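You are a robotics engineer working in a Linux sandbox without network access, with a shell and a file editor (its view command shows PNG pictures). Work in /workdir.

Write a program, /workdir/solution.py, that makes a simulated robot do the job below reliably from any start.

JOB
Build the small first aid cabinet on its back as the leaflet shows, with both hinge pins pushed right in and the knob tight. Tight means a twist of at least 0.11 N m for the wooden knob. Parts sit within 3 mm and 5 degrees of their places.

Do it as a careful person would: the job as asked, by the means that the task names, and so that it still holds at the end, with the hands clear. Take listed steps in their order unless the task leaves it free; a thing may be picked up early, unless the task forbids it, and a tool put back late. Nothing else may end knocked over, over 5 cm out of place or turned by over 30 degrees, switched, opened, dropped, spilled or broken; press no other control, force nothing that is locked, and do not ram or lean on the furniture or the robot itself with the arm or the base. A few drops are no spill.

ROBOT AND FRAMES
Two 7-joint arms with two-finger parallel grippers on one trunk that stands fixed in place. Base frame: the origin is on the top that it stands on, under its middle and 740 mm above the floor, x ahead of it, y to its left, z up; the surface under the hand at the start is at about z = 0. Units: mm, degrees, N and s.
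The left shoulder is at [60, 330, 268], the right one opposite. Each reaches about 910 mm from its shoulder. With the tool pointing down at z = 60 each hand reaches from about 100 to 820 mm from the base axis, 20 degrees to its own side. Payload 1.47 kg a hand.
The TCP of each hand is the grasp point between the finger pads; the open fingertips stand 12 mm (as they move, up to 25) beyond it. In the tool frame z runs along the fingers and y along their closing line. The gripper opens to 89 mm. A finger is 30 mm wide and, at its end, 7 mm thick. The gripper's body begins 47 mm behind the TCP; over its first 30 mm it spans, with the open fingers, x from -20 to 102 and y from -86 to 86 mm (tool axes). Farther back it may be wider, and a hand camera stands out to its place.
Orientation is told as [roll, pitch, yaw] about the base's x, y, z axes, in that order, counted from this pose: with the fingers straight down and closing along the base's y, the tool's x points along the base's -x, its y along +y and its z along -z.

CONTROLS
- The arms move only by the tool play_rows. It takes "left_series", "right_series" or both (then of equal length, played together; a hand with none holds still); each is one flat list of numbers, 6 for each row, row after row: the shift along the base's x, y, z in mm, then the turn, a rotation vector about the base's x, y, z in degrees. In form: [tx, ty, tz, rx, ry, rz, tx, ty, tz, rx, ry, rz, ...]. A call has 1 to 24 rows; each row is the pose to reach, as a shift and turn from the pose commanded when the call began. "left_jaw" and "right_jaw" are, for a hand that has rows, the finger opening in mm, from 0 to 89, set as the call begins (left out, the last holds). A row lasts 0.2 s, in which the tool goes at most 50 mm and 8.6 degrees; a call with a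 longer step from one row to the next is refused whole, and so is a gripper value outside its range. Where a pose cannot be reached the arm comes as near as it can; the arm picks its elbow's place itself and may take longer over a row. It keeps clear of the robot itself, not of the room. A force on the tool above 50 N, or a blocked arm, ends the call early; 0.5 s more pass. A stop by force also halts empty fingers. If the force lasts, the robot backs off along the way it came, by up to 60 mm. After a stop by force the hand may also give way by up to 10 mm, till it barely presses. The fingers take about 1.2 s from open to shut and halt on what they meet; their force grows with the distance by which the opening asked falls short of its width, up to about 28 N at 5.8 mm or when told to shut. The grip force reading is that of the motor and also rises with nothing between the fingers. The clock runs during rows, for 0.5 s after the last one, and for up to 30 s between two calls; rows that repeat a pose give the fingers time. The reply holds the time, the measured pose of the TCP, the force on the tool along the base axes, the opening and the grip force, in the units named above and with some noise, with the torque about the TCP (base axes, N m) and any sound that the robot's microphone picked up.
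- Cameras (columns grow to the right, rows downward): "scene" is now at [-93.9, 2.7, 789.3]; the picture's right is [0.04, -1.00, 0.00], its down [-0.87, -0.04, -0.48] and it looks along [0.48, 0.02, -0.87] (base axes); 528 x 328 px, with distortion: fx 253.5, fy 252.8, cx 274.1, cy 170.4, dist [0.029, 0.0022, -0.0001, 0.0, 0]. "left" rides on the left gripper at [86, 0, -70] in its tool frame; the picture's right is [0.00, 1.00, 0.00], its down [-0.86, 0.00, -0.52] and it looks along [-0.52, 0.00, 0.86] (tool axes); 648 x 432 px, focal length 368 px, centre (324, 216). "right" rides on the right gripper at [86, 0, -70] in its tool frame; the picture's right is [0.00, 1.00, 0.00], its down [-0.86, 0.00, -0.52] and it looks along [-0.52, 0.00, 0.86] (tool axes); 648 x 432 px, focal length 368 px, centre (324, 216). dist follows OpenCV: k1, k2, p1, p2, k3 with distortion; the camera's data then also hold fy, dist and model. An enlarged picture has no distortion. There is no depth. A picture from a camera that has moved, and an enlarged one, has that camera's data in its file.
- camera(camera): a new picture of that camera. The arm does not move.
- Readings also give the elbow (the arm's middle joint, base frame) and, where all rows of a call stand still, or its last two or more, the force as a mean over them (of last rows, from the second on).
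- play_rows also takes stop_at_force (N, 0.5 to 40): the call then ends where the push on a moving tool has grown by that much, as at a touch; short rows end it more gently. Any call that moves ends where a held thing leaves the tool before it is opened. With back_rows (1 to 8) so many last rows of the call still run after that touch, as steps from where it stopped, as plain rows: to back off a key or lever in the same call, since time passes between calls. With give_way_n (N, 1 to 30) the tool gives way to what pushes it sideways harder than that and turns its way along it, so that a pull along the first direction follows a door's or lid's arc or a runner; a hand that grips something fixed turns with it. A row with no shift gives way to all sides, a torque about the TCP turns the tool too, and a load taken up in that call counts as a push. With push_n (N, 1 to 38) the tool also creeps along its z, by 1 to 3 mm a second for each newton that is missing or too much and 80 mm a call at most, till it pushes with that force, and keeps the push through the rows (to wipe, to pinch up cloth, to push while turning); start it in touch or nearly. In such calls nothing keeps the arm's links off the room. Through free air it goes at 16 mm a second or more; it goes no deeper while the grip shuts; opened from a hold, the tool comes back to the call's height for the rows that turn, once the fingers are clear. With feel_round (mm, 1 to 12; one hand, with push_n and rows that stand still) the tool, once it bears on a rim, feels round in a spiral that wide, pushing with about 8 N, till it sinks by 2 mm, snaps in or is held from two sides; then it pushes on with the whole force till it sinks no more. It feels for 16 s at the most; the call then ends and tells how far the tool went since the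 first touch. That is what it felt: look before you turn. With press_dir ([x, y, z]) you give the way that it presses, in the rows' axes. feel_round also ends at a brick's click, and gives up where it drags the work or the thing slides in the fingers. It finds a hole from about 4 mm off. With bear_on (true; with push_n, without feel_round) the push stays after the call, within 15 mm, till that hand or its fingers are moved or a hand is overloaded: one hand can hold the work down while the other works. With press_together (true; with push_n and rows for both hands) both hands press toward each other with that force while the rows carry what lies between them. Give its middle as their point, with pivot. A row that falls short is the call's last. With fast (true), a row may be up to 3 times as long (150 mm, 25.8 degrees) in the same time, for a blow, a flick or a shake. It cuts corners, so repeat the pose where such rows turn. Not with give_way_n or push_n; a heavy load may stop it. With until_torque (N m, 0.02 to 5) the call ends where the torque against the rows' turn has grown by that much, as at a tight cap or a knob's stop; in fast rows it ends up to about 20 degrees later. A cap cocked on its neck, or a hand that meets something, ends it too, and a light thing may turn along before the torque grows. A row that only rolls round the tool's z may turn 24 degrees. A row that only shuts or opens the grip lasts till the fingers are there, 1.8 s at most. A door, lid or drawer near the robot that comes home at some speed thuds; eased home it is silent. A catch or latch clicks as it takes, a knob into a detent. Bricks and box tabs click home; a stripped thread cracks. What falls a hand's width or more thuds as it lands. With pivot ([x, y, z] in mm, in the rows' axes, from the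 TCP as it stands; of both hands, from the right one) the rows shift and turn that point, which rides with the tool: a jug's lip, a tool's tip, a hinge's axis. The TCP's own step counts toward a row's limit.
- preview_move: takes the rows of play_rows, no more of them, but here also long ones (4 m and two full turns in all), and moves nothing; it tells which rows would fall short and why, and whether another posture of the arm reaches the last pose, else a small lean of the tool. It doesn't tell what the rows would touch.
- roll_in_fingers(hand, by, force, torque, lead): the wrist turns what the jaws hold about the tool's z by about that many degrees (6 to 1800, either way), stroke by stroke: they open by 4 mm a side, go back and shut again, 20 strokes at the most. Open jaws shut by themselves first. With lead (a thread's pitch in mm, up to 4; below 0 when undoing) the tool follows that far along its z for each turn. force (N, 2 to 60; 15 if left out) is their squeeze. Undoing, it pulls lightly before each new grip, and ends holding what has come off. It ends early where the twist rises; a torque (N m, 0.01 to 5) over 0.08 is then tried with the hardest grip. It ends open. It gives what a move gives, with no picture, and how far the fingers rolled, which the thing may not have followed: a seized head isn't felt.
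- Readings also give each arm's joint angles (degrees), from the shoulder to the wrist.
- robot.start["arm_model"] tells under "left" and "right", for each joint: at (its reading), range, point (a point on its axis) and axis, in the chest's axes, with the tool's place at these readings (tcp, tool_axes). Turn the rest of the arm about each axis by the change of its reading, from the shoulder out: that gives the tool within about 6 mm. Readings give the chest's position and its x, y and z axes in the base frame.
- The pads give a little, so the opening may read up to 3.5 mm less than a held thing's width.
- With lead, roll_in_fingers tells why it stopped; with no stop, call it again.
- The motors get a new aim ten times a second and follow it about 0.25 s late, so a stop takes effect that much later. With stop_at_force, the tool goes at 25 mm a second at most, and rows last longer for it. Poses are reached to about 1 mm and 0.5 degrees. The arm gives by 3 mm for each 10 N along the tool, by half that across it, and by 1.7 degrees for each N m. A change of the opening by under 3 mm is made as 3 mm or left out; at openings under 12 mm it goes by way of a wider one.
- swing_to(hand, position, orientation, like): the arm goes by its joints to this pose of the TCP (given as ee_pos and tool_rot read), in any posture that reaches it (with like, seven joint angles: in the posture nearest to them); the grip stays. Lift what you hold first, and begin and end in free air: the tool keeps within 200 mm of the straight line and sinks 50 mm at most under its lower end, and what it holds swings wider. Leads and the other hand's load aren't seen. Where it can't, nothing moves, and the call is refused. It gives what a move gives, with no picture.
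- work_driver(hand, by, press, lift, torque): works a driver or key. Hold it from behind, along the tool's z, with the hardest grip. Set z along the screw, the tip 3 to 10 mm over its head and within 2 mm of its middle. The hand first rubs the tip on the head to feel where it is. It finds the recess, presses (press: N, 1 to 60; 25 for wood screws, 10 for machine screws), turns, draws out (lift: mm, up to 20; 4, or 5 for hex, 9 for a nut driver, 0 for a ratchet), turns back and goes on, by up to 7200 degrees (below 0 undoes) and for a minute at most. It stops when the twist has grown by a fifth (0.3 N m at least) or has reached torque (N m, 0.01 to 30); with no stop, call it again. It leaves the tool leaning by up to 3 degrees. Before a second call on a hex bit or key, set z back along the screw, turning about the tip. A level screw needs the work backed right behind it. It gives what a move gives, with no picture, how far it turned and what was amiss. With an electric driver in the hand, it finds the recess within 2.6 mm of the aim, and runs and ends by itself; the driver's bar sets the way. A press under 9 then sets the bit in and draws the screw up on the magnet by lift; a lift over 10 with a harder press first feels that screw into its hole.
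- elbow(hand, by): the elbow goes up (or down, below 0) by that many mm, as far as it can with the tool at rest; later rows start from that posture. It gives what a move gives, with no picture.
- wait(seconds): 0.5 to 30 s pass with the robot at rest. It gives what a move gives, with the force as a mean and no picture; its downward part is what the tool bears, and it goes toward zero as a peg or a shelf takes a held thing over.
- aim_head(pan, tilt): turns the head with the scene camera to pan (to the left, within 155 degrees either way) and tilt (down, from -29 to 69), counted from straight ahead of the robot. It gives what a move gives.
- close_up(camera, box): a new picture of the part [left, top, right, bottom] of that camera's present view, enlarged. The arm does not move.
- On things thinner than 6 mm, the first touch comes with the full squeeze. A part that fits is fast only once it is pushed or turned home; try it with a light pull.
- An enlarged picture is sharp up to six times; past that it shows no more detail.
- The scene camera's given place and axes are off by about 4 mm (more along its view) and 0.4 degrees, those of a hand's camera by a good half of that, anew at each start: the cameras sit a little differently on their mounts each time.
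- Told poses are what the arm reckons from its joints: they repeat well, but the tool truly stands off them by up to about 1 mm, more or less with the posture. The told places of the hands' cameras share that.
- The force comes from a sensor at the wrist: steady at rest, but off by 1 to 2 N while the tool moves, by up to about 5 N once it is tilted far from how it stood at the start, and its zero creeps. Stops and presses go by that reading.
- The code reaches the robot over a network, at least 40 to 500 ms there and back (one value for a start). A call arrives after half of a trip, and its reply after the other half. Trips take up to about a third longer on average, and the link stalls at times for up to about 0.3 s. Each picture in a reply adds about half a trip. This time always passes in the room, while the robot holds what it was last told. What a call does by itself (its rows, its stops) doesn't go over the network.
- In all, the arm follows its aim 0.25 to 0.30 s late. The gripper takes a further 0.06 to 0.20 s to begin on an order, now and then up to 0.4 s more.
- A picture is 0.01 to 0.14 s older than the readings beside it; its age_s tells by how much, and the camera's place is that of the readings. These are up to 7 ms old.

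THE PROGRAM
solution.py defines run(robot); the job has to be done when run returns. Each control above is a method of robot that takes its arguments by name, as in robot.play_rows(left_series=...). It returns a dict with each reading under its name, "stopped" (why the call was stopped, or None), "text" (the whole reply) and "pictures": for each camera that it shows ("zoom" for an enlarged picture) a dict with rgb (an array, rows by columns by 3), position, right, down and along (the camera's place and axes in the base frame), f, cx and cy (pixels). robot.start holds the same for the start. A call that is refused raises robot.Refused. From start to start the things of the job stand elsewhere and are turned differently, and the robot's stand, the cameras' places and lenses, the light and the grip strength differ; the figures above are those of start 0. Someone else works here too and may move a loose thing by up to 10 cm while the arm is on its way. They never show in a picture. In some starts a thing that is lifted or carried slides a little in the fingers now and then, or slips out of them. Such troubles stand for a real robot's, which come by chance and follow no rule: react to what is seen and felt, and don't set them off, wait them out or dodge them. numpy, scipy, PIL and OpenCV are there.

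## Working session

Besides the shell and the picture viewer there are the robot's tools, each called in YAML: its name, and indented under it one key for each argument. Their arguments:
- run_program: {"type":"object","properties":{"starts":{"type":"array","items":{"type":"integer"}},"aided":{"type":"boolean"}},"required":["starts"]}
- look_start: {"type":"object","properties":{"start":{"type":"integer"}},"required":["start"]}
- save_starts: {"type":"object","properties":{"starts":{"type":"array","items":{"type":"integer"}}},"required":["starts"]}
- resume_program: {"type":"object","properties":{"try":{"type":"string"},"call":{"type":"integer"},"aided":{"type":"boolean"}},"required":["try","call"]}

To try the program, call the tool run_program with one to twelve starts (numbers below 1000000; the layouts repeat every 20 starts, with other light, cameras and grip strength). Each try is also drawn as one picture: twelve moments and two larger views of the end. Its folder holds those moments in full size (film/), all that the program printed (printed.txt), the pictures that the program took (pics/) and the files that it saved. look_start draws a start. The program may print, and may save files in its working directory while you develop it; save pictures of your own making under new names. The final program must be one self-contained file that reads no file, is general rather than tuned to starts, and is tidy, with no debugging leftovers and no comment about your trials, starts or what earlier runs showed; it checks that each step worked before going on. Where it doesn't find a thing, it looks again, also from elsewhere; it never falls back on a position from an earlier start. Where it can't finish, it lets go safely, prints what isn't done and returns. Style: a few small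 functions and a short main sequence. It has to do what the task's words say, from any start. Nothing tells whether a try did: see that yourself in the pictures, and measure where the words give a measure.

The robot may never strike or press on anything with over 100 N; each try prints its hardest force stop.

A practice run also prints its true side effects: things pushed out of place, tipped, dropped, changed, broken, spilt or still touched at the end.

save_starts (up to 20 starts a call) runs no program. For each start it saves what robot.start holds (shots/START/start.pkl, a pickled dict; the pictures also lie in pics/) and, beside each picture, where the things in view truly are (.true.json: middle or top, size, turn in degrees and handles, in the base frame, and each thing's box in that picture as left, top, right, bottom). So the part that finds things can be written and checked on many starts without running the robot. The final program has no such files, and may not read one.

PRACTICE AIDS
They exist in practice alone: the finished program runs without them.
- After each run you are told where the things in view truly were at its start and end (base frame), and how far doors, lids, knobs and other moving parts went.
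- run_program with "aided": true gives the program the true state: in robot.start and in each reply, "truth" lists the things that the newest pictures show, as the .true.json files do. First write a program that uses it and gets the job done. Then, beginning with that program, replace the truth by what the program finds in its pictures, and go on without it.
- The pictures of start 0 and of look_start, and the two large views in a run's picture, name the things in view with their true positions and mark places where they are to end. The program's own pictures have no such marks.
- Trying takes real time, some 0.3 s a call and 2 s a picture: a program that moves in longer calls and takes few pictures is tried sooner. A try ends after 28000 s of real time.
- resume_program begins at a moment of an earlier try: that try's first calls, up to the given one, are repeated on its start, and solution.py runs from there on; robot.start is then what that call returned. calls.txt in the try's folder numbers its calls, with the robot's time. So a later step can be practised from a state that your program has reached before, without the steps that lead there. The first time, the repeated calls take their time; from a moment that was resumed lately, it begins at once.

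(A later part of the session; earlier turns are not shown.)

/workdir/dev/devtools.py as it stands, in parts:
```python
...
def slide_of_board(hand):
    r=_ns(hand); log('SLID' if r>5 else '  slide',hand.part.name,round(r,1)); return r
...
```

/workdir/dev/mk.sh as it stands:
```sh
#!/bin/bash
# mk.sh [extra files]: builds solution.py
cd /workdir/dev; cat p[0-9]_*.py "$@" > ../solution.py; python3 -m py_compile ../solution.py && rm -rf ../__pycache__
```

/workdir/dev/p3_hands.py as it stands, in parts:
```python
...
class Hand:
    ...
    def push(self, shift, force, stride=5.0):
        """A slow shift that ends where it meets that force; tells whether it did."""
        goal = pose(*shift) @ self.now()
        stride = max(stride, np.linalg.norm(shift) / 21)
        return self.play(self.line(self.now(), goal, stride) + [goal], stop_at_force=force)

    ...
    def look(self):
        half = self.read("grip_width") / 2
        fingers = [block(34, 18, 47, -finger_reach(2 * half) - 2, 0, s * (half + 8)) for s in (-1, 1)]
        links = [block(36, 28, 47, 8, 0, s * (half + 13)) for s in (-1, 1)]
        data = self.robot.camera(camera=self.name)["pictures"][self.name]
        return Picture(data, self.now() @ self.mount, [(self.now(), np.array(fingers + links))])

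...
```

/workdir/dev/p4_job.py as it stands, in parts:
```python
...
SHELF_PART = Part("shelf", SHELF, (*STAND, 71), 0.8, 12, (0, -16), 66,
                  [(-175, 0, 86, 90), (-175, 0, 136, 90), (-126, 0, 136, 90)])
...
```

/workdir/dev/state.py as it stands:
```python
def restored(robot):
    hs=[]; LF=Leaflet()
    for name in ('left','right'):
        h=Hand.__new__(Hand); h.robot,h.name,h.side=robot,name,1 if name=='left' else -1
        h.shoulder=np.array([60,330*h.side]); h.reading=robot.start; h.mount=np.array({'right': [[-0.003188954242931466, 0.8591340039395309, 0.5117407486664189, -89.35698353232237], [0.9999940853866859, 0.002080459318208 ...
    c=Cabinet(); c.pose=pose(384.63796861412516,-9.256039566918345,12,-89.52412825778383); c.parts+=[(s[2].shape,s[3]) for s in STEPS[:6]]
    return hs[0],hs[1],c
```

```bash
cd /workdir/dev; sed -n 345,674p p4_job.py
```

```text
    if not cabinet.refit(hand, hand.look()):
        raise Trouble("the cabinet is not where it was seen")


def touch_down(hand, rest, force=2):
    """Lowers the load till it rests at a pose; that tells how low it hangs, even if it has slid in the fingers."""
    hand.shift_load(pose(z=max(hand.offset(rest)[2], 12)) @ rest, stride=8)
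    if not hand.push((0, 0, -hand.offset(rest)[2] - 6), force, stride=1.8):
        raise Trouble(f"the {hand.part.name} meets nothing")
    hand.held = pose(z=-hand.offset(rest)[2]) @ hand.held


def probe(hand, mouth, tries=35):
    """Pecks at the likeliest spots round a pose till the load sinks; each miss makes its surroundings less likely."""
    spots = np.mgrid[-3.4:3.5:0.2, -2:2.1:0.2, -0.8:0.81:0.2].reshape(3, -1).T
    odds = np.exp(-0.5 * np.sum((spots / (1.0, 0.6, 0.25)) ** 2, axis=1))
    for _ in range(tries):
        x, y, yaw = spots[odds.argmax()]
        hand.peck(mouth @ pose(x, y, 2.5, yaw) @ inv(hand.held), (0, 0, -7.5), 2)
        now = hand.offset(mouth)
        if now[2] < -3.5:
            return True
        odds *= 1 - 0.85 * np.exp(-0.5 * np.sum(((spots - now[[0, 1, 5]]) / (0.5, 0.4, 0.3)) ** 2, axis=1))
    return False


def insert(hand, cabinet, place):
    """Lets the load straight down into its place, and presses it home."""
    part = hand.part
    for _ in range(2):
        view = inv(cabinet.pose) @ hand.now()
        line_up(hand, cabinet)
        target = cabinet.pose @ place
        touch_down(hand, target @ pose(0, 4, part.depth))
        if probe(hand, target @ pose(z=part.depth)):
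            hand.push((0, 0, -hand.offset(target)[2] - 4), 8)
            if -1.7 < hand.offset(target)[2] < 2:
                return
        hand.push((0, 0, part.depth + 10 - hand.offset(target)[2]), 15)
        hand.move(cabinet.pose @ view, stride=8)
    raise Trouble(f"the {part.name} does not go in")


def check(hand, cabinet, part, place):
    """Looks from one side, if need be also from the other, whether the part sits in its place."""
    hand.grip(60)
    over, screens = pose(z=20) @ hand.now(), cabinet.screens()
    for side in np.array([60, -60]) * np.sign(apply(inv(over), cabinet.pose[:3, 3])[1]):
        hand.move(over @ pose(y=side))
        pic = hand.look()
        cabinet.parts.append((part.shape, place))
        cabinet.refit(hand, pic)
        T, _ = fit(part.shape, cabinet.pose @ place, [pic], (1.5, 1.5, 1, 0.05, 0.3, 0.5), screens, reach=2)
        if likeness(part.shape, T, pic, screens, np.max) > 0.5:
            return
        cabinet.parts.pop()
    raise Trouble(f"the {part.name} is not in its place")


def fit_board(hands, cabinet, part, place, T):
    beside = pose(y=30 * (len(cabinet.parts) < 3))  # a side would hide its own mortises
    hand, place = fetch(hands, cabinet, part, T, place, beside)
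    insert(hand, cabinet, place)
    hand.let_go()
    return hand, place


def fit_door(hands, cabinet, part, place, T):
    """With the door ajar and aslant, one knuckle feels for the side's; then the other comes down and the door shuts."""
    def hinged(x, lift, ajar=14, slant=0):
        knuckle = pose(121.5, -97, 72)
        return cabinet.pose @ knuckle @ pose(x, roll=ajar) @ pose(z=lift, pitch=slant) @ inv(knuckle) @ place

    hand, _ = fetch(hands, cabinet, part, T, place, pose(y=18))
    touch_down(hand, cabinet.pose @ place @ pose(y=18), force=5)
    hand.push((0, 0, 15), 15)
    hand.shift_load(hinged(-3.5, 20, slant=3), stride=8)
    if hand.push(-15 * hinged(0, 0)[:3, 2], 3, stride=2.2) or not hand.push(9 * cabinet.pose[:3, 0], 2, stride=1.2):
        raise Trouble("the door's knuckle does not find the side's")
    x = apply(inv(cabinet.pose) @ hand.now() @ hand.held, (121.5, -97, -6))[0] - 121.5
    rows = [*(hinged(x + 0.4, 5, slant=slant) for slant in (2.5, 2, 1.5, 1, 0.5, 0, 0)),
            *(hinged(x - 0.5, lift) for lift in (4, 3, 2, 1)),
            *(hinged(x - 0.5, 1, ajar) for ajar in range(12, -1, -2))]
    hand.play([U @ inv(hand.held) for U in rows], stop_at_force=8)
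    hand.push((0, 0, -4), 4, stride=1.2)
    if hand.offset(cabinet.pose @ place)[2] > 2:
        raise Trouble("the door does not lie flat")
    hand.let_go()
    return hand, place


def feed(hand, cabinet, place):
    """Pushes the held pin in short strokes as long as it gets on, watching the cabinet; gives what is left to go."""
    before, out = np.inf, hand.offset(cabinet.pose @ place)[0]
    while 7 < out < before - 1.5:
        hand.push(-5 * (cabinet.pose @ place)[:3, 0], 3.5, stride=1.8)
        cabinet.refit(hand, hand.look(), (5, 0.02, 0.2, 0.02, 0.02, 0.01))
        before, out = out, hand.offset(cabinet.pose @ place)[0]
    return out


def start_pin(hand, cabinet, place):
    """Feeds the held pin into both knuckles, and lets it go there."""
    view = inv(cabinet.pose) @ hand.now() @ hand.held
    for y, z in (0, 0.5), (0, 2.5), (0, -1.5), (1.5, 0.5), (-1.5, 0.5), (0, 4.5):
        line_up(hand, cabinet)
        axis = (cabinet.pose @ place)[:3, 0]
        hand.shift_load(pose(*58 * axis) @ cabinet.pose @ view, stride=8)
        hand.peck(cabinet.pose @ place @ pose(45, y, z) @ inv(hand.held), -2 * axis, 5)
        out = feed(hand, cabinet, place)
        if out < 16:
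            return hand.let_go()
        hand.push(axis * (48 - out), 15)
        hand.push((0, 0, view[2, 3] - place[2, 3]), 15)
        hand.shift_load(cabinet.pose @ view, stride=8)
    raise Trouble("the pin does not go in")


def gap_in_brass(pic, T):
    """The length of the first break in the brass along a hinge, going outward from its knuckle."""
    y, x = np.mgrid[-5:5:0.5, -8:45:0.1]
    colours = pic.colours(pic.project(apply(T, np.dstack([x, y, 0 * x]))))
    brass = np.percentile(colours @ BRASS / (colours.mean(-1) + 40), 75, axis=0)
    end, again, *_ = *x[0, np.flatnonzero(np.diff(brass > brass[:40].mean() - 0.18))], 45, 45
    return 0 if end > 7.5 else again - end


def pin_gap(hand, cabinet, place):
    """How far a pin's head stands off its knuckle, seen from straight above; None if no pin is in."""
    hand.grip(60)
    hand.travel(hand.viewpoint((cabinet.pose @ place)[:3, 3], 190, 90, tilt=0))
    pic, screens = hand.look(), cabinet.screens()
    cabinet.refit(hand, pic)
    gap = gap_in_brass(pic, cabinet.pose @ place)
    T, _ = fit(PIN, cabinet.pose @ place @ pose(gap), [pic], (1.5, 1.5, 1, 0.05, 0.3, 0.5), screens, reach=3)
    return gap if likeness(PIN, T, pic, screens, np.max) > 0.5 else None


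def seat_pin(hand, cabinet, place):
    """Pushes a pin with the shut fingertips till no gap is left; a little farther, since the cabinet may give."""
    touch = min((pose(30, 0, 20, turn) for turn in (0, 180)), key=lambda U: abs(hand.twist(cabinet.pose @ place @ U)))
    for slack in (0.5, 1, 1.5, 2):
        gap = pin_gap(hand, cabinet, place)
        if gap is None:
            break
        if gap < slack:
            return
        T = cabinet.pose @ place
        hand.grip(0)
        hand.travel(T @ pose(gap + 5, 0, 40) @ touch)
        if not hand.push((0, 0, -40), 5):
            hand.push(-(gap + 8) * T[:3, 0], 5, stride=1.8)
            hand.push(5 * T[:3, 0], 15)
    raise Trouble("the pin does not go right in")


def fit_pin(hands, cabinet, part, place, T):
    """Starts a pin, unless it is in the knuckles already, and pushes it home."""
    hand = hands[0]
    if np.hypot(*apply(inv(cabinet.pose @ place), T[:3, 3])[1:]) > 5:
        hand, _ = fetch(hands, cabinet, part, T, place, pose(-10))
        start_pin(hand, cabinet, place)
        cabinet.locate(hand)
    seat_pin(hand, cabinet, place)
    return hand, place


def stand_up(hand, cabinet, part, T):
    """Takes a fallen knob by its cap to where it first stood. Leaning far over, the hand sets it on its foot there;
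    or, if it had to take it at too wide an angle for that, on its side."""
    holds, spins = [(62, 9, 0), (100, 9, 90), (158, 14, 96)], sorted(range(-180, 180, 10), key=abs)
    for (angle, depth, tilt), swing, spin in itertools.product(holds, (0, 50, -50), spins):
        lie, grasp = T @ pose(yaw=spin), pose(z=-depth, pitch=-angle) @ pose(z=19, yaw=180)
        rest = pose(*part.first[:2, 3], 21, hand.outward(part.first) + swing, tilt) @ pose(z=9)
        hand.way = [pose(z=140 - U[2, 3]) @ U for U in (lie, rest)] + [pose(z=12) @ rest]
        if (apply(lie @ grasp, hand_points())[:, 2].min() > 3
                and feasible(hand, cabinet, part, [U @ grasp for U in [lie, *hand.way, rest]])):
            take(hand, cabinet, part, lie, grasp)
            carry(hand, hand.way)
            hand.push((0, 0, -24), 2, stride=1.8)
            return hand.let_go()


def fit_knob(hands, cabinet, part, place, T):
    """Sets the knob on the door's stud, unless it is there already, and turns it till it is tight."""
    hand, part.first = hands[0], T if part.first is None else part.first
    if toppled(T):
        stand_up(hand, cabinet, part, T)
        raise Trouble("the knob has fallen over")
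    if distance(T, (cabinet.pose @ place)[:3, 3]) > 5:
        hand, place = fetch(hands, cabinet, part, T, place)
        insert(hand, cabinet, pose(z=6) @ place)
        T = hand.now() @ hand.held
        if hand.held[2, 2] < 0.995:  # a leaning hand cannot turn it
            hand.let_go()
    if not hand.part:
        take(hand, cabinet, part, pose(*T[:3, 3]), grasp_at(part, 180))
    hand.part, start = None, hand.now()
    for _ in range(5):
        hand.reading = hand.robot.roll_in_fingers(hand=hand.name, by=1800, force=15, torque=0.16, lead=1.0)
        if hand.reading["stopped"]:
            break
        hand.move(pose(z=(hand.now() - start)[2, 3]) @ start)
    if "twist" not in str(hand.reading["stopped"]) or hand.offset(cabinet.pose @ place)[2] > 4:
        raise Trouble("the knob does not come tight")
    hand.let_go()
    return hand, place


def measure_door(hand, cabinet):
    """The door's pose; the cabinet's is taken from a corner of the back panel in the same picture."""
    for pic in lookouts(hand, apply(cabinet.pose, (220, -110, 0)), 365, tilt=-8):
        panel, panel_like = fit(PANEL_CORNER, cabinet.pose, [pic], LOOSE, reach=5)
        door, door_like = fit(DOOR, panel @ DOOR_PLACE, [pic], LOOSE, reach=5)
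        if min(panel_like, door_like) > 0.35:
            cabinet.pose = pose(*panel[:2, 3], cabinet.pose[2, 3], yaw_of(panel))
            return pose(*door[:2, 3], (cabinet.pose @ DOOR_PLACE)[2, 3], yaw_of(door))
    raise Trouble("the door is not to be seen")


def straighten_door(hand, cabinet, slack):
    """The door has play, before and after it is pinned; if it is off its place, this slides it back by the cross."""
    door = measure_door(hand, cabinet)
    place, halfway = cabinet.pose @ DOOR_PLACE, pose(y=35)
    if distance(door @ halfway, (place @ halfway)[:3, 3]) > slack:
        straddle(hand, cabinet, DOOR_PART, door, grasp_at(DOOR_PART, -90))
        hand.grip(0)
        hand.play([place @ inv(door) @ hand.now()] * 3, stop_at_force=8)
        hand.let_go()
        raise Trouble("the door sits askew")


# ---------------------------------------------------------------- the job

STAND, DOOR_PLACE = (330, 290), pose(z=78)
PLAIN_PART = Part("plain side", PLAIN_SIDE, (*STAND, 79), 0.88, 12, (0, -20), 11, [(0, -83, 104, 90)])
HINGE_PART = Part("hinge side", HINGE_SIDE, (*STAND, 79), 0.88, 12, (0, -20), 11,
                  [(-190, -83, 104, 90), (0, -83, 104, 90)])
END_PART = Part("end board", END_BOARD, (*STAND, 79), 0.8, 12, (0, -18), 66, [(-165, 0, 144, 90)], (0, 180))
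SHELF_PART = Part("shelf", SHELF, (*STAND, 71), 0.8, 12, (0, -16), 66,
                  [(-175, 0, 86, 90), (-175, 0, 136, 90), (-126, 0, 136, 90)])
DIVIDER_PART = Part("divider", DIVIDER, (320, -470, 55), 0.68, 9, (0, -10), 58,
                    [(175, 72, 88, 90), (175, 72, 128, 90), (0, 72, 128, 90)], (0, 180))
RAIL_PART = Part("rail", RAIL, (190, -20, 12), 0.8, 12, (0, 14.5), 12, [(0, -125, 92, 0), (0, 0, 92, 0)], (0, 180))
DOOR_PART = Part("door", DOOR, (360, -280, 30), 0.75, 66, (0, 19), 12, [(0, 18, 104, 90)])
PIN_PART = Part("hinge pin", PIN, (240, -450, 13), 0.68, 12, (18, 20), 39,
                [(240, 0, 30, 0), (240, 0, 106, 0), (110, -70, 106, 0)])
KNOB_PART = Part("knob", KNOB, (480, -420, 30), 0.78, 30, (0, -1), 6, [(270, 70, 42, 0), (270, 70, 136, 0)], (0, 180))

# In the leaflet's order: the hand that looks for the part, how it goes in, the part, and its place.
STEPS = [("left", fit_board, PLAIN_PART, pose(0, SIDE_Y, 66, 180)),
         ("left", fit_board, HINGE_PART, pose(0, -SIDE_Y, 66)),
         *(("left", fit_board, END_PART, pose(x, 0, 66, 90)) for x in END_X[::-1]),
         *(("left", fit_board, SHELF_PART, pose(x, 0, 58, 90 * np.sign(x))) for x in SHELF_X),
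         ("right", fit_board, DIVIDER_PART, pose(0, 0, 50)),
         *(("right", fit_board, RAIL_PART, pose(x, 0, 66, 90)) for x in RAIL_X),
         ("right", fit_door, DOOR_PART, DOOR_PLACE),
         ("right", fit_pin, PIN_PART, pose(140, -97, 72)),
         ("right", fit_pin, PIN_PART, pose(-140, -97, 72, 180)),
         ("right", fit_knob, KNOB_PART, pose(0, 70.5, 108, 90))]


def persist(hands, action, attempts=10):
    """Tries an action again, with empty hands, as long as it meets trouble."""
    for attempt in range(attempts):
        try:
            for hand in hands:
                put_back(hand)
                hand.park()
            return action(attempt)
        except (Trouble, hands[0].robot.Refused) as trouble:
            last = trouble
    raise Trouble(last)


def look_for(hand, cabinet, part, place, count, attempt):
    """Looks for a part where it was last held, where it waits, and round the cabinet; now and then in another order."""
    if part.shape is PIN and attempt and pin_gap(hand, cabinet, place) is not None:
        return cabinet.pose @ place
    searches = [(find, count), (hunt, part.area), (hunt, cabinet.pose[:3, 3])]
    if part.shape is KNOB and attempt:  # it may have fallen over by now, which a single picture does not tell
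        del searches[0]
    if part.last is not None:
        searches.insert(0, (hunt, part.last[:3, 3]))
    if attempt % 3 == 2:
        searches.append(searches.pop(0))
    for look, clue in searches:
        T = look(hand, cabinet, part, clue, attempt // 2)
        if T is not None:
            return T
    raise Trouble(f"no {part.name} is to be seen")


def add(hands, cabinet, step, count, attempt):
    _, put_in, part, place = step
    if attempt:
        with suppress(Trouble):  # a door that has slipped may hide it
            cabinet.locate(hands[0])
    hand, place = put_in(hands, cabinet, part, place, look_for(hands[0], cabinet, part, place, count, attempt))
    check(hand, cabinet, part, place)
    part.last = None


def true_up(hand, cabinet, attempt):
    """Sees to it that the door sits straight and that the pins so far fitted are still right in."""
    straighten_door(hand, cabinet, 1.6 + 0.15 * attempt)
    for shape, place in cabinet.parts:
        if shape is PIN:
            seat_pin(hand, cabinet, place)


def run(robot):
    leaflet, cabinet, to_do = Leaflet(), Cabinet(), list(STEPS)
    left, right = Hand(robot, "left", leaflet), Hand(robot, "right", leaflet)
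    pairs = {"left": (left, right), "right": (right, left)}
    try:
        persist((right, left), lambda attempt: leaflet.locate(robot, pan=(0, 12, -12)[attempt % 3]))
        for hands in ((right, left), (left, right)):
            persist(hands, lambda attempt: calibrate(hands[0], cabinet))
        while to_do:
            hands, count = pairs[to_do[0][0]], sum(step[2] is to_do[0][2] for step in to_do)
            persist(hands, lambda attempt: add(hands, cabinet, to_do[0], count, attempt))
            if to_do.pop(0)[1] in (fit_door, fit_knob):
                persist(hands, lambda attempt: true_up(right, cabinet, attempt))
    except Trouble as trouble:
        print(f"Stopped: {trouble}. Not done: {', '.join(step[2].name for step in to_do) or 'the last check'}.")
    try:
        persist((right, left), lambda attempt: right.park())
    except Trouble as trouble:
        print(f"The hands are not put aside: {trouble}.")
```

```bash
cd /workdir/dev; ./lg 73 415 625 1500 'TROUBLE|>>|HUNTED|FIT|INHAND|SLID|STOP[0-9]+ .*xx' | cut -c1-200 | head -90
```

```text
 698.3 INHAND shelf 73 [-0.6 0.5 -29.] tilt 2
 698.3 FIT refit joined pic 73 moved [0.17 0.1 0.22 0.01 -0.02 0.03] like 0.11 -> [382.41 23.27 12.36 0.01 -0.02 -92.09]
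 796.6 TROUBLE the shelf does not go in
 800.6 INHAND shelf 74 [-1. 0.6 -31.6] tilt 4
 806.5 INHAND shelf 75 [-1.3 0.2 -32.2] tilt 5
 812.2 INHAND shelf 76 [-1.4 0.9 -31.9] tilt 5
 815.7 INHAND shelf 77 [-1.9 0.9 -31.5] tilt 4
 818.5 INHAND shelf 78 [-1. 0.5 -31.8] tilt 4
 825.2 INHAND shelf 79 [-1.8 0.4 -32.] tilt 5
 827.3 INHAND shelf 80 [-1.1 0.2 -32.2] tilt 5
 851.1 >> find left shelf
 939.6 >> take left shelf
 948.4 FIT straddle SHELF pic 93 moved [0.4 -0.33 -0.13 -0. -0.01 -0.08] like 0.96 -> [308.25 316.93 70.87 -0. -0.01 -178.35]
 957.1 INHAND shelf 94 [-0.3 0.3 -28.5] tilt 0
 963.9 INHAND shelf 95 [-0.3 0.3 -28.6] tilt 0
 965.9 INHAND shelf 96 [-0.2 -0.1 -29.] tilt 0
 969.1 INHAND shelf 97 [-1. 0.1 -28.6] tilt 0
 972.0 INHAND shelf 98 [-1.1 0.7 -29.2] tilt 0
 975.2 INHAND shelf 99 [-0.5 0.1 -29.] tilt 0
 978.7 INHAND shelf 100 [-0.6 -0.4 -28.6] tilt 0
 983.2 INHAND shelf 101 [-0.7 0.7 -28.8] tilt 0
 987.8 INHAND shelf 102 [-0.7 -0.3 -29.6] tilt 0
 994.7 INHAND shelf 103 [-0.6 0.6 -28.7] tilt 0
 994.7 >> insert left
 998.0 INHAND shelf 104 [-0.7 0.1 -28.7] tilt 0
 998.0 FIT refit joined pic 104 moved [-0.32 2.4 0.12 -0. -0.02 0.47] like 0.32 -> [390.1 -1.82 12.14 -0. -0.02 -91.66]
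 1093.6 INHAND shelf 105 [-0.5 0.3 -28.7] tilt 0
 1093.6 FIT refit joined pic 105 moved [-0.17 0.33 -0.21 0.05 0. -0.54] like 0.38 -> [390.43 -1.66 11.82 0.05 0. -92.2]
 1182.8 TROUBLE the shelf does not go in
 1186.7 INHAND shelf 106 [-0.5 0.6 -29.2] tilt 0
 1192.5 INHAND shelf 107 [-0.7 0.3 -29.] tilt 0
 1198.2 INHAND shelf 108 [-1. 0.8 -28.7] tilt 0
 1202.9 INHAND shelf 109 [-1.1 0.1 -28.8] tilt 0
 1205.8 INHAND shelf 110 [-0.3 0.4 -28.8] tilt 0
 1213.4 INHAND shelf 111 [-1.1 0.7 -28.8] tilt 0
 1216.5 INHAND shelf 112 [-1.3 -0.1 -29.] tilt 0
 1238.9 >> hunt left shelf
 1258.5 HUNTED shelf [309.4 317.3 70. 0. 0. -178.] truth [([309.0, 317.0, 42.0], -88.0, 0)]
 1258.5 >> take left shelf
 1271.1 FIT straddle SHELF pic 116 moved [0.47 -0.01 0.1 0. -0.01 -0.14] like 0.96 -> [308.93 317.27 70.1 0. -0.01 -178.19]
 1279.9 INHAND shelf 117 [-0. 0.3 -28.3] tilt 0
 1286.5 INHAND shelf 118 [-0.5 0.1 -27.5] tilt 0
 1289.0 INHAND shelf 119 [-0.5 0.1 -28.2] tilt 0
 1292.0 INHAND shelf 120 [0. 0.1 -27.6] tilt 0
 1295.2 INHAND shelf 121 [-0. 0.3 -28.] tilt 0
 1298.5 INHAND shelf 122 [-0.2 -0.2 -28.2] tilt 0
 1303.0 INHAND shelf 123 [-0.8 0.3 -28.2] tilt 0
 1307.5 INHAND shelf 124 [0.1 0.1 -28.] tilt 0
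 1314.6 INHAND shelf 125 [-0.4 -0.1 -28.3] tilt 0
 1314.6 >> insert left
 1317.9 INHAND shelf 126 [0.3 0.9 -27.5] tilt 0
 1317.9 FIT refit joined pic 126 moved [-0.83 2.18 -0.17 0.05 -0. -0.26] like 0.37 -> [392.46 -7.38 11.63 0.05 -0. -92.32]
 1409.7 INHAND shelf 127 [-0.4 -0.1 -29.1] tilt 0
 1409.7 FIT refit joined pic 127 moved [0.21 -0.15 0.19 0.03 -0.03 0.01] like 0.38 -> [392.3 -7.59 11.99 0.03 -0.03 -92.32]
 1499.1 TROUBLE the shelf does not go in
```

```bash
cd /workdir/dev; cat v.py | head -30; python3 v.py 73:415:58 73:415:59 73:415:60 73:415:61 73:415:72 73:415:104
```

```text
from rv import *
# v.py run:start:n ... [k]
ims=[]; k=float(os.environ.get('K',1))
for a in sys.argv[1:]:
    run,s,n=a.split(':'); P,D=loadr(int(run),s); n=int(n); p=P[n]
    im=Image.fromarray(p.rgb.astype(np.uint8)).resize((int(648*k),int(432*k)),Image.BICUBIC)
    if not os.environ.get('RAW'):
      for f in D['fits']:
        if f['n']==n: im=overlay(p,shape_of(D,f),f['T'],f['screens'],k=k,im=im)
    ImageDraw.Draw(im).text((5,5),a,fill='yellow'); ims.append(im)
mont(ims,int(os.environ.get('C',3)))
```

View /workdir/pics/a.png

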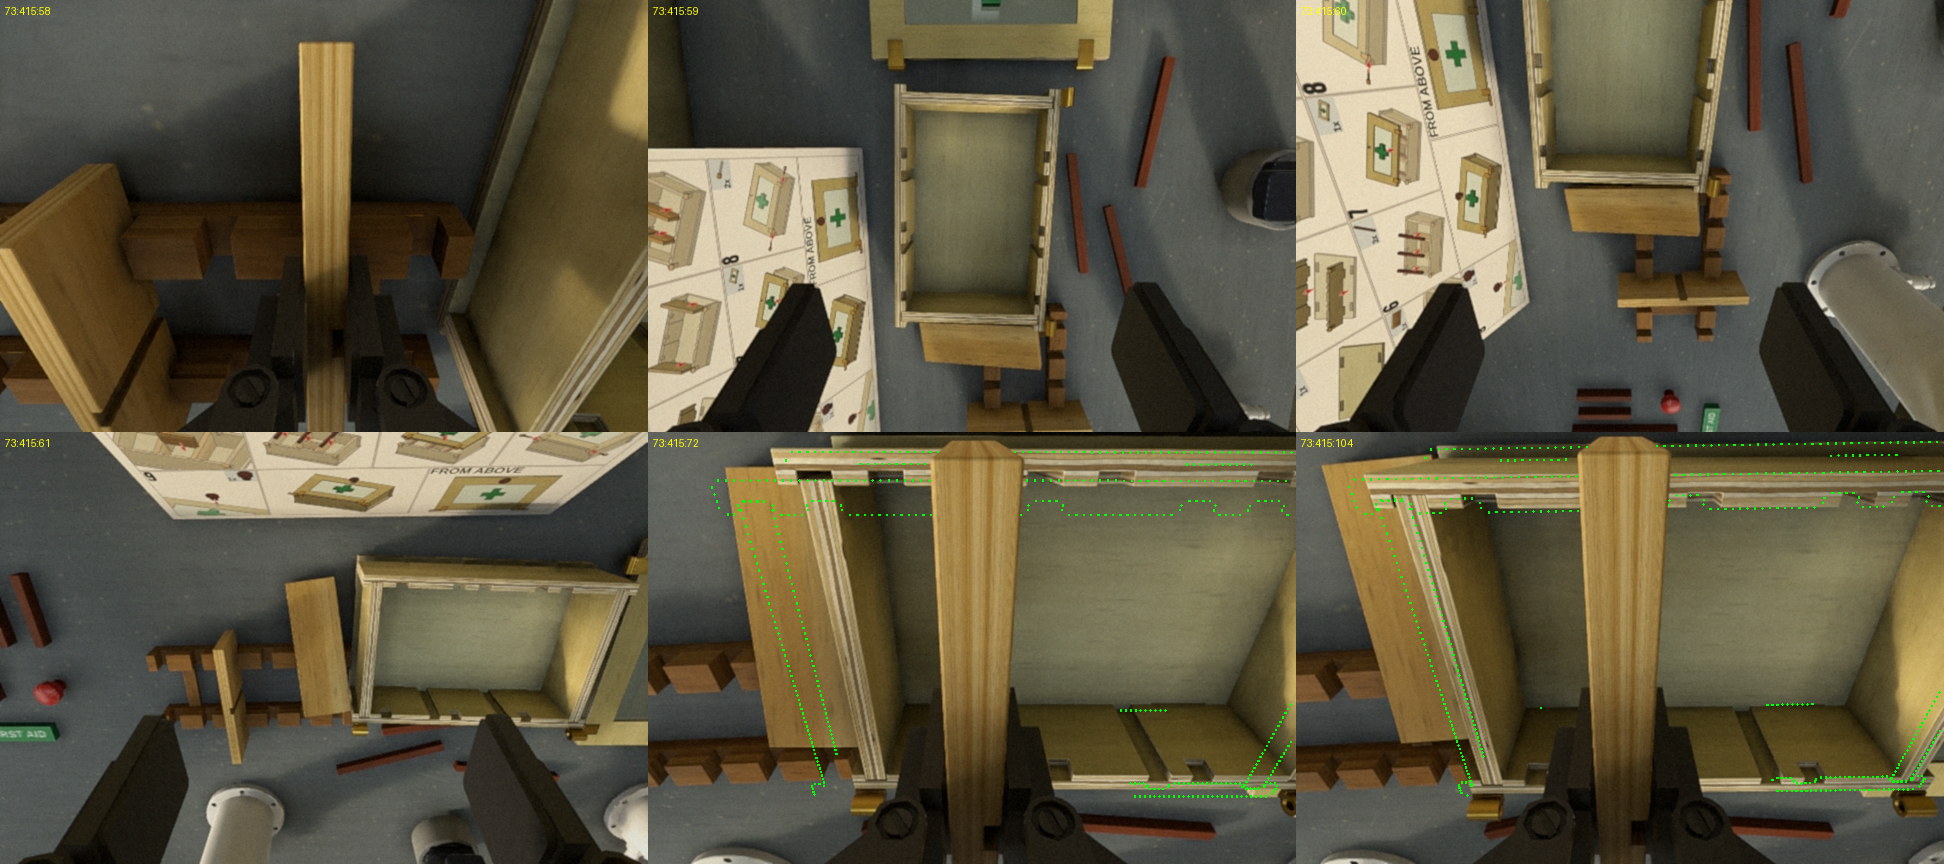

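```bash
cd /workdir/dev; cat res.py; echo ------; cat x10.py; echo ------; cat devtools.py | head -150
```

```text
# res.py RUN START PICN  -> state.py with restored(robot)
import pickle,sys,numpy as np
run,start,n=map(int,sys.argv[1:4])
D=pickle.load(open(f'/workdir/runs/{run:03d}_start{start}/dump.pkl','rb'))
P=D['pics']; m={}
for p in P[:max(n+1,20)]: m[p['hand']]=(np.linalg.inv(p['tool'])@p['camera']).tolist()
F=[f for f in D['fits'] if f['n']<=n and f['who']=='refit'][-1]
T=F['T'].copy(); yaw=np.degrees(np.arctan2(T[1,0],T[0,0]))
built=[f for f in D['fits'] if f['n']<=n][-1]['built']
parts=[(s,p.tolist()) for s,p in D['parts'][:built]]
held=P[n]['held']
open('state.py','w').write(f'''
def restored(robot):
    hs=[]; LF=Leaflet()
    for name in ('left','right'):
        h=Hand.__new__(Hand); h.robot,h.name,h.side=robot,name,1 if name=='left' else -1
        h.shoulder=np.array([60,330*h.side]); h.reading=robot.start; h.mount=np.array({m}[name]); h.part=h.held=h.way=None; h.leaflet=LF; hs.append(h)
    c=Cabinet(); c.pose=pose({T[0,3]},{T[1,3]},{F['guess'][2,3]},{yaw}); c.parts=[(globals()[s],np.array(p)) for s,p in {parts}]
    hs[{int(P[n]['hand']=='right')}].held=np.array({None if held is None else held.tolist()})
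    return hs[0],hs[1],c
''')
print(built,[s for s,_ in parts],P[n]['t'],P[n]['part'])
------

def _run(robot):
    left,right,cabinet=restored(robot); hands=(right,left)
    DOOR_PART.last=cabinet.pose@DOOR_PLACE
    if right.read('grip_width')>30: right.grip(76)
    persist(hands, lambda attempt: right.leaflet.locate(robot, 0))
    persist(hands, lambda attempt: add(hands, cabinet, STEPS[10], 1, attempt+1), 4)
    persist(hands, lambda attempt: true_up(right, cabinet, attempt), 3)
    right.park()
------

# ---- dev only
import pickle as _pk, functools as _ft, time as _time
np.set_printoptions(precision=2,suppress=True,linewidth=200)
PICS=[]; FITS=[]; _LOG=open('log.txt','w'); _T=[0]
def log(*a): print(f'{_T[0]:7.1f}',*a,file=_LOG); _LOG.flush()
def say(*a): log(*a); print(f'{_T[0]:.0f}',*a)
import warnings; warnings.simplefilter('ignore')
def xyy(T): return np.r_[T[:3,3],Rotation.from_matrix(T[:3,:3]).as_euler('xyz',degrees=True)]
def from_xyy(v): return pose(*v[:3],v[5],v[4],v[3])
def _name(shape): return next((k for k,v in globals().items() if v is shape),'joined')
_look=Hand.look
def _lk(self,*a,**k):
    rb=self.robot; got={}
    class R:
        def camera(s,**k): got.update(rb.camera(**k)); return got
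    self.robot=R()
    try: p=_look(self,*a,**k)
    finally: self.robot=rb
    t=got.get('truth'); t=t['things'] if isinstance(t,dict) else t
    PICS.append(dict(jpg=cv2.imencode('.png',p.rgb.astype(np.uint8))[1] if 0 else None,f=p.f,cx=p.centre[0]+.5,cy=p.centre[1]+.5,camera=p.camera.copy(),screens=p.screens,hand=self.name,tool=self.now(),t=self.reading['t'],truth=t,
        held=self.held if self.part else None,part=self.part and self.part.name))
    p.n=len(PICS)-1; log('PIC',p.n,self.name,xyy(self.now()))
    if self.part and t:
        H=self.now()@self.held; b=self.part.shape.blocks; lo,hi=b[:,0].min(0),b[:,1].max(0)
        c=[x for x in t if self.part.name.split()[-1] in x['name']]
        if c:
            x=min(c,key=lambda x:np.linalg.norm(x['centre']-H[:3,3]))
            log('  INHAND',self.part.name,p.n,apply(inv(H),x['centre']).round(1),'tilt',x['tilt'])
    return p
Hand.look=_lk
_fit=fit
def fit(shape,guess,pics,spread,screens=(),reach=4.0):
    T,like=_fit(shape,guess,pics,spread,screens,reach); pic=pics[-1]
    import sys; who=sys._getframe(1).f_code.co_name
    if who[0]!='<' and who not in ('pinpoint','glimpses'):
        log('  FIT',who,_name(shape),'pic',pic.n,'moved',as_step(inv(guess)@T),f'like {like:.2f}','->',xyy(T))
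        FITS.append(dict(who=who,shape=_name(shape),n=pic.n,guess=guess,T=T,like=like,spread=spread,screens=screens,reach=reach,built=len(_CAB[0].parts)))
    elif like>.55 and who not in ('pinpoint','glimpses'): log('     cand',_name(shape),pic.n,f'{like:.2f}',xyy(T).round(1))
    return T,like
_play=Hand.play
def _pl(self,poses,**o):
    jaw=None
    try: return _play(self,poses,**o)
    finally:
        _T[0]=self.reading['t']; _N[0]+=1
        extra=[l for l in self.reading['text'].split('\n') if l and not l.startswith(('left_','right_','chest','head ','t:','stopped','truth')) and 'joints allow' not in l]
        log(f"{self.name[0]} n={len(poses)}",'' if jaw is None else f'jaw={jaw}',o or '','goal',xyy(poses[-1]),'err',as_step(inv(poses[-1])@self.now()),'F',self.read('contact_force'),'M',self.read('ft_torque'),'w',self.read('grip_width'),'q7',self.read('joint angles')[6],(self.reading['stopped'] or '').replace('approached as far as the arm can','')[:170],*[e[:200] for e in extra])
Hand.play=_pl; _N=[0]; _CAB=[]
_ci=Cabinet.__init__
def _cin(self): _ci(self); _CAB.append(self)
Cabinet.__init__=_cin
def _tinit(self,*a): Exception.__init__(self,*a); (log if isinstance(self,Blocked) else say)('TROUBLE',*a)
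Trouble.__init__=_tinit
_reaches=Hand.reaches
def _rc(self,opening,goal,*f):
    r=_reaches(self,opening,goal,*f)
    if not r: log('  no reach',self.name,xyy(goal))
    return r
_room=Hand.room
def _rm(self,poses,opening):
    r=_room(self,poses,opening)
    if r<30: log('  ROOM',self.name,len(poses),round(r,1),xyy(min(poses,key=lambda T:_room(self,[T],opening))).round())
    return r
Hand.room=_rm
_ll=Leaflet.locate
def _lloc(self,robot,pan):
    _ll(self,robot,pan); log('LEAFLET',self.foot)
Leaflet.locate=_lloc
Hand.reaches=_rc
def _traced(f):
    @_ft.wraps(f)
    def g(*a,**k):
        log('>>',f.__name__,*[x.name for x in a if isinstance(x,(Part,Hand))]); return f(*a,**k)
    return g
for _n in 'find hunt calibrate take insert check rake stand_up'.split(): globals()[_n]=_traced(globals()[_n])
_pp=pinpoint
def pinpoint(shape,T,pics,screens):
    U,l=_pp(shape,T,pics,screens)
    if l>.5: log('     pinp',_name(shape),pics[-1].n,f'{l:.2f}',xyy(U).round(1))
    return U,l
_hunt=hunt
def hunt(hand,cabinet,part,spot,skip):
    T=_hunt(hand,cabinet,part,spot,skip)
    t=[(x['centre'],x['yaw'],x['tilt']) for x in (PICS[-1]['truth'] or []) if part.name.split()[-1] in x['name'] and T is not None and np.linalg.norm(x['centre']-T[:3,3])<60]
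    log('HUNTED',part.name,None if T is None else xyy(T).round(1),'truth',t)
    return T
_lik=likeness
def likeness(shape,T,pic,screens=(),pick=np.min):
    r=_lik(shape,T,pic,screens,pick)
    if pick is np.max and _name(shape)!='joined': log('  LIKE',_name(shape),pic.n,f'{r:.2f}')
    return r
_fm=fit_mount
def fit_mount(*a):
    e,T=_fm(*a); log('MOUNT',as_step(e),xyy(T)); return e,T
_offset=Hand.offset
def _of(hand,target):
    r=_offset(hand,target); import sys; log('  offset',hand.part and hand.part.name,r,sys._getframe(1).f_code.co_name); return r
Hand.offset=_of
_ds=Hand.light_across_fingers
def _dsp(hand,z):
    a,l=_ds(hand,z)
    if len(z)==1: r=a[~l[0]][[0,-1]]; log('TIPS',hand.name,r,r.mean().round(2))
    return a,l
Hand.light_across_fingers=_dsp
_ns=slide_of_board
def slide_of_board(hand):
    r=_ns(hand); log('SLID' if r>5 else '  slide',hand.part.name,round(r,1)); return r
_pr=probe
def probe(hand,mouth,*a):
    n=_N[0]; r=_pr(hand,mouth,*a); log('PROBE',hand.name,hand.part.name,r,_N[0]-n,_offset(hand,mouth)[[0,1,5]]); return r
_run=run
def run(robot):
    _roll=robot.roll_in_fingers
    class Proxy:
        def __getattr__(s,k): return getattr(robot,k)
        def preview_move(s,**k):
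            r=robot.preview_move(**k)
            if 'short' in r['text']: log('  PREVIEW',len(list(k.values())[0])//6,r['text'].replace('\n',' ')[:330])
            return r
        def roll_in_fingers(s,**k):
            r=_roll(**k); _T[0]=r['t']; log('ROLL',r['stopped'],r['right_ee_pos'],r['right_grip_width'],[l for l in r['text'].split('\n') if 'roll' in l]); return r
    try: _run(Proxy())
    except Exception as e:
        import traceback; log(traceback.format_exc()); print('CRASH',repr(e))
    finally: _pk.dump(dict(pics=PICS,fits=FITS,parts=[(_name(s),p) for s,p in _CAB[0].parts]),open('dump.pkl','wb')); print('end',_T[0],len(PICS),'pics')
_md=measure_door
def measure_door(hand,cabinet):
    d=_md(hand,cabinet); t={x['name']:np.array(x['centre']) for x in PICS[-1]['truth'] or []}; R=cabinet.pose[:3,:3]; e=inv(cabinet.pose)@d
    tr=[((t[n]-t['cabinet back panel'])@R-w)[:2].round(1) for n,w in (('glazed cabinet door',(0,-7,0)),) if n in t and 'cabinet back panel' in t]
    say('DOOR',e[:2,3].round(1),round(yaw_of(e),1),'truth',*tr,'like',[round(float(x['like']),2) for x in FITS[-2:]])
    return d

_pg=pin_gap
def pin_gap(hand,cabinet,place):
    b=cabinet.pose; g=_pg(hand,cabinet,place); t=PICS[-1]['truth'] or []; R=cabinet.pose[:3,:3]; T=cabinet.pose@place
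    pan=[np.array(x['centre']) for x in t if x['name']=='cabinet back panel']
    tr=[(abs(((x['centre']-pan[0])@R)[0])-128).round(1) for x in t if x['name']=='hinge pin' and pan and np.linalg.norm(x['centre']-T[:3,3])<50]
    say('GAP',int(np.sign(place[0,3])),'pic',len(PICS)-1,g if g is None else round(g,1),'shift',apply(inv(b@place),T[:3,3])[0].round(1),'truth',*tr); PICS[-1]['gap']=(T,g)
    return g
```

```bash
cd /workdir/dev; cat p3_hands.py; grep -h "SLID" /workdir/runs/*/*/printed.txt 2>/dev/null | head -5; ls /workdir; cat lg
```

```text
# ---------------------------------------------------------------- hands

TRAVEL_HEIGHT, ROOM = 190, 14
EASY_POSTURE = [-34, -32, 0, 135, 0, 78, -124]


def finger_reach(opening):
    """How far the fingertips stand beyond the grasp point."""
    return np.interp(opening, [12, 30, 45, 60, 70, 89], [25.2, 25, 23.8, 21, 18.5, 12])


def hull(opening):
    """Points round a hand: its fingers, its camera, its body and the wrist."""
    fingers = [(x, s * y, z) for x in (-18, 18) for s in (-1, 1)
               for y, z in ((opening / 2 + 8, -25), (opening / 3 + 56, 42), (opening / 3 + 56, 75))]
    rings = [apply(pose(yaw=yaw), (np.interp(z, [45, 160, 200], [40, 50, 65]), 0, z))
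             for yaw in range(0, 360, 30) for z in range(45, 300, 30)]
    return fingers + rings + list(itertools.product((-104, -70), (-22, 22), (45, 95)))


class Hand:
    """One arm. Its pose has z up along the fingers, y along their closing line, and the camera towards -x."""

    def __init__(self, robot, name, leaflet):
        self.robot, self.name, self.leaflet = robot, name, leaflet
        self.side = 1 if name == "left" else -1
        self.shoulder = np.array([60, 330 * self.side])
        self.reading = robot.start
        self.mount = inv(self.now()) @ camera_pose(robot.start["pictures"][name])
        self.part = self.held = self.way = None  # what it holds, how, and by which way

    def read(self, key):
        return np.array(self.reading[f"{self.name}_{key}"])

    def now(self):
        return pose(*self.read("ee_pos"), *self.read("tool_rot")[::-1])

    def gap(self, goal):
        """The largest of the mm and degrees by which the hand is off a pose."""
        return np.abs(as_step(inv(goal) @ self.now())).max()

    def outward(self, T):
        """The direction from the shoulder to a pose."""
        return np.degrees(np.arctan2(*(T[:2, 3] - self.shoulder)[::-1]))

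    def twist(self, T):
        """How far the wrist is from mid-range at a pose; near a half turn, on the side where it is now."""
        bias = 0.1 * self.side * self.read("joint angles")[6]
        return bias + wrap(yaw_of(T) - self.outward(T) - 180 - bias)

    def between(self, start, goal, share):
        """A pose on the straight way to a goal, with the wrist turning within its range."""
        first, last = (self.outward(T) + 180 + self.twist(T) for T in (start, goal))
        lean = pose(yaw=-first) @ start
        tilt = as_step(pose(yaw=-last) @ goal @ inv(lean))[3:]
        T = pose(yaw=first + share * (last - first)) @ nudge(np.r_[0, 0, 0, share * tilt]) @ lean
        T[:3, 3] = start[:3, 3] + share * (goal - start)[:3, 3]
        return T

    def line(self, start, goal, stride, turn=7.0):
        half = as_step(inv(start) @ self.between(start, goal, 0.5))
        count = int(2 * max(np.linalg.norm(half[:3]) / stride, np.linalg.norm(half[3:]) / turn)) + 1
        return [self.between(start, goal, (i + 1) / count) for i in range(count)]

    def route(self, goal):
        """The corners of a way up, over everything on the table, and down to a goal."""
        return [pose(z=max(TRAVEL_HEIGHT - T[2, 3], 0)) @ T for T in (self.now(), goal)] + [goal]

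    def series(self, poses):
        now, rows = self.now(), [np.zeros(6)]
        for T in poses:
            turn = as_step(T @ inv(now))[3:]
            turn = min(turn, turn - 360 * unit(turn), key=lambda v: np.linalg.norm(v - rows[-1][3:]))
            rows.append(np.r_[(T - now)[:3, 3], turn])
        return {f"{self.name}_series": np.round(rows[1:], 2).ravel().tolist()}

    def room(self, poses, opening):
        """How far the hand keeps from the leaflet and the wall at the poses."""
        points = hull(opening)
        return min(self.leaflet.clearance(apply(T, points)) for T in poses)

    def reaches(self, opening, goal, *further):
        """Whether the hand can travel to a goal and on through further poses."""
        corners = [self.now(), *self.route(goal), *further]
        fine, coarse = ([T for a, b in zip(corners, corners[1:]) for T in self.line(a, b, *steps)]
                        for steps in ((15, 7), (200, 60)))
        try:
            return (self.room(fine, opening) > ROOM
                    and "short" not in self.robot.preview_move(**self.series(coarse))["text"])
        except self.robot.Refused:
            return False

    def play(self, poses, **options):
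        """Goes through the poses, a row each; tells whether that was stopped."""
        self.reading = self.robot.play_rows(**self.series(poses), **options)
        if self.part:
            self.part.last = self.now() @ self.held
            if self.read("grip_width") < self.part.width - 4:
                part, self.part = self.part, None
                self.grip(part.width + 10)  # or the fingers might catch it again and drag it along
                raise Trouble(f"the {part.name} slipped out of the fingers")
        return bool(self.reading["stopped"])

    def move(self, goal, stride=40.0, settle=2):
        """A straight move through free air."""
        path = self.line(self.now(), goal, stride) + [goal] * settle
        for i in range(0, len(path), 22):
            poses = path[i:i + 22]
            if self.play(poses) or self.gap(poses[-1]) > 8:
                raise Blocked(f"the {self.name} hand does not get through")

    def push(self, shift, force, stride=5.0):
        """A slow shift that ends where it meets that force; tells whether it did."""
        goal = pose(*shift) @ self.now()
        stride = max(stride, np.linalg.norm(shift) / 21)
        return self.play(self.line(self.now(), goal, stride) + [goal], stop_at_force=force)

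    def peck(self, start, shift, force, stride=1.5):
        """A push from a pose close by. The arm makes no tiny steps, hence the detour."""
        detour = pose(z=4) @ start @ pose(yaw=1.5)
        path = self.line(start, pose(*shift) @ start, stride)
        return self.play([*self.line(self.now(), detour, 40), start, start, *path, path[-1]], stop_at_force=force)

    def shift_load(self, goal, stride=40.0):
        self.move(goal @ inv(self.held), stride)

    def offset(self, target):
        """Where the load is, along and about the axes of its target."""
        return as_step(inv(target) @ self.now() @ self.held)

    def raise_elbow(self):
        """Turning the hand swings the elbow aside bit by bit, till a joint runs out of room; this undoes that."""
        if abs(self.read("joint angles")[2]) > 20:
            self.reading = self.robot.elbow(hand=self.name, by=300)

    def travel(self, goal):
        for T in self.route(goal):
            if T is goal or self.gap(T) > 2:
                self.raise_elbow()
                self.move(T, settle=2 * (T is goal))

    def park(self):
        """Goes aside, and there into a posture that leaves all joints room."""
        aside = pose(310, 500 * self.side, 300, 90 * self.side)
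        with suppress(Blocked):
            if self.gap(aside) > 5:
                self.travel(aside)
        if self.now()[2, 3] < TRAVEL_HEIGHT - 10:
            self.push(20 * unit(self.now()[:3, 3]), 10)  # away from the trunk
            raise Trouble(f"the {self.name} hand does not get up")
        if self.gap(aside) > 5 or np.abs(self.read("joint angles") - EASY_POSTURE).max() > 20:
            self.reading = self.robot.swing_to(hand=self.name, position=aside[:3, 3].tolist(),
                                               orientation=[0, 0, 90 * self.side], like=EASY_POSTURE)

    def grip(self, opening, at=None):
        self.play([self.now() if at is None else at], **{f"{self.name}_jaw": float(opening)})
        return float(self.read("grip_width"))

    def let_go(self):
        self.part = None
        self.grip(min(self.read("grip_width") + 8, 89))
        self.move(pose(z=60) @ self.now(), stride=20)

    def look(self):
        half = self.read("grip_width") / 2
        fingers = [block(34, 18, 47, -finger_reach(2 * half) - 2, 0, s * (half + 8)) for s in (-1, 1)]
        links = [block(36, 28, 47, 8, 0, s * (half + 13)) for s in (-1, 1)]
        data = self.robot.camera(camera=self.name)["pictures"][self.name]
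        return Picture(data, self.now() @ self.mount, [(self.now(), np.array(fingers + links))])

    def light_across_fingers(self, heights):
        """Places along the closing line, and at which of them a new picture shows other than the black fingers."""
        across, pic = np.arange(-14, 14, 0.05), self.look()
        red = pic.colours(pic.project(apply(self.now(), [[(-15, y, z) for y in across] for z in heights])))[..., 0]
        return across, red > 1.5 * np.percentile(red, 10) + 11

    def viewpoint(self, target, away, yaw, tilt=10.0):
        """The pose from which the camera looks at a point, tilt degrees forward of straight down."""
        T = pose(yaw=yaw * self.side, pitch=31 - tilt)
        T[:3, 3] = target - apply(T @ self.mount, (0, 0, away))
        return T
dev
pics
runs
shots
solution.py
start0
tab.py
#!/bin/bash
# lg run start t0 t1 [pattern]
awk -v a=$3 -v b=$4 '$1>=a && $1<=b' /workdir/runs/$(printf %03d $1)_start$2/log.txt | sed 's/  */ /g; s/\[ /[/g; s/ \]/]/g; s/stopped in row \([0-9]*\) ([a-z]* hand): the force on the tool changed/STOP\1/; s/{.stop_at_force.: \([0-9.]*\)}/touch=\1/' | grep -E "${5:-.}" | cut -c1-${W:-210}
```

```bash
cd /workdir/runs; for d in $(ls -d 0[4-7]*_start*); do f=$d/log.txt; [ -f $f ] || continue; grep -E "SLID|slipped" $f | awk -v d=$d '{printf "%s %s\n", d, $0}' | sed 's/  */ /g'; done | awk '{k=$1" "$3" "$4" "$5; if (k!=p) print; p=k}' | head -120
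```

```text
040_start20 125.4 SLID plain side 6.1
040_start27 768.7 SLID divider 5.3
040_start28 135.4 SLID plain side 8.6
040_start28 211.5 SLID hinge side 10.6
040_start31 228.7 SLID hinge side 9.6
040_start33 137.3 SLID plain side 5.3
040_start33 216.9 SLID hinge side 6.1
043_start34 506.1 SLID shelf 5.8
043_start34 510.5 SLID shelf 6.0
043_start34 514.3 SLID shelf 5.7
043_start34 518.0 SLID shelf 5.8
043_start34 524.2 SLID shelf 5.6
043_start34 533.0 SLID shelf 6.0
043_start34 667.4 TROUBLE the rail slipped out of the fingers
043_start35 449.9 SLID shelf 5.2
043_start35 457.4 SLID shelf 5.8
043_start35 464.0 SLID shelf 6.0
043_start35 467.9 SLID shelf 6.2
043_start35 474.0 SLID shelf 6.4
043_start37 153.2 SLID plain side 9.6
043_start37 247.8 SLID hinge side 9.8
043_start40 325.7 SLID hinge side 8.1
043_start41 137.5 SLID plain side 7.8
043_start41 216.3 SLID hinge side 8.6
043_start42 648.8 SLID divider 6.4
043_start42 656.1 SLID divider 6.6
043_start42 663.1 SLID divider 6.0
043_start42 668.3 SLID divider 6.5
052_start60 148.8 SLID plain side 7.9
052_start60 240.7 SLID hinge side 16.0
052_start61 147.0 SLID plain side 7.5
052_start61 240.6 SLID hinge side 10.4
052_start61 348.4 SLID end board 7.8
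052_start71 258.8 SLID hinge side 11.3
052_start79 713.6 TROUBLE the rail slipped out of the fingers
055_start69 846.7 TROUBLE the rail slipped out of the fingers
055_start74 135.2 SLID plain side 7.9
055_start74 222.7 SLID hinge side 9.4
055_start76 165.2 SLID plain side 6.9
055_start76 290.8 SLID hinge side 9.8
055_start78 273.0 SLID end board 6.2
057_start86 742.9 SLID divider 8.7
057_start86 929.0 TROUBLE the rail slipped out of the fingers
057_start95 293.5 TROUBLE the end board slipped out of the fingers
057_start95 835.3 TROUBLE the rail slipped out of the fingers
062_start211 1812.7 TROUBLE the knob slipped out of the fingers
065_start137 668.1 SLID divider 5.1
065_start137 680.5 SLID divider 5.7
065_start137 683.6 SLID divider 5.4
065_start157 620.5 SLID divider 9.2
065_start157 627.1 SLID divider 9.9
065_start157 630.5 SLID divider 7.0
065_start157 637.5 SLID divider 10.2
065_start157 640.2 SLID divider 10.3
065_start157 645.3 SLID divider 9.5
065_start157 650.3 SLID divider 10.2
068_start160 1197.7 TROUBLE the hinge pin slipped out of the fingers
068_start165 154.4 SLID plain side 5.3
068_start165 252.7 SLID hinge side 6.6
068_start173 1060.8 TROUBLE the door slipped out of the fingers
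068_start179 142.0 SLID plain side 7.6
069_start173 1230.4 TROUBLE the door slipped out of the fingers
073_start415 494.4 SLID shelf 25.7
073_start415 500.8 TROUBLE the shelf slipped out of the fingers
073_start438 216.4 SLID hinge side 7.3
073_start442 162.3 SLID plain side 5.8
```

```bash
cd /workdir/dev; python3 res.py 73 415 58; grep -n "" /workdir/runs/073_start415/calls.txt | awk '$0 ~ / 49[0-9]\.| 50[0-3]\./' | cut -c1-160 | head -20; head -3 /workdir/runs/073_start415/calls.txt | cut -c1-200
```

```text
5 ['PANEL', 'PLAIN_SIDE', 'HINGE_SIDE', 'END_BOARD', 'END_BOARD'] 494.4 shelf
268:268 494.4 s play_rows
269:269 494.6 s camera
270:270 497.0 s play_rows
271:271 499.2 s play_rows
272:272 500.8 s play_rows
273:273 501.9 s elbow
274:274 503.4 s play_rows
1 3.5 s play_rows
2 5.0 s elbow
3 6.4 s play_rows
```

```bash
cd /workdir/dev; cat > x11.py <<'E'

def _run(robot):
    left,right,cabinet=restored(robot); h=left; h.part=SHELF_PART
    h.look()
    for dz in (8,8,10,10,10):
        h.push((0,0,dz),15); slide_of_board(h)
    for k in range(4):
        h.push((5.5,-8.5,0),4); slide_of_board(h)
    h.push((0,0,20),15); slide_of_board(h)
    h.push((0,-50,0),4); slide_of_board(h)
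E
./mk.sh devtools.py state.py x11.py
```

```text
(no output)
```

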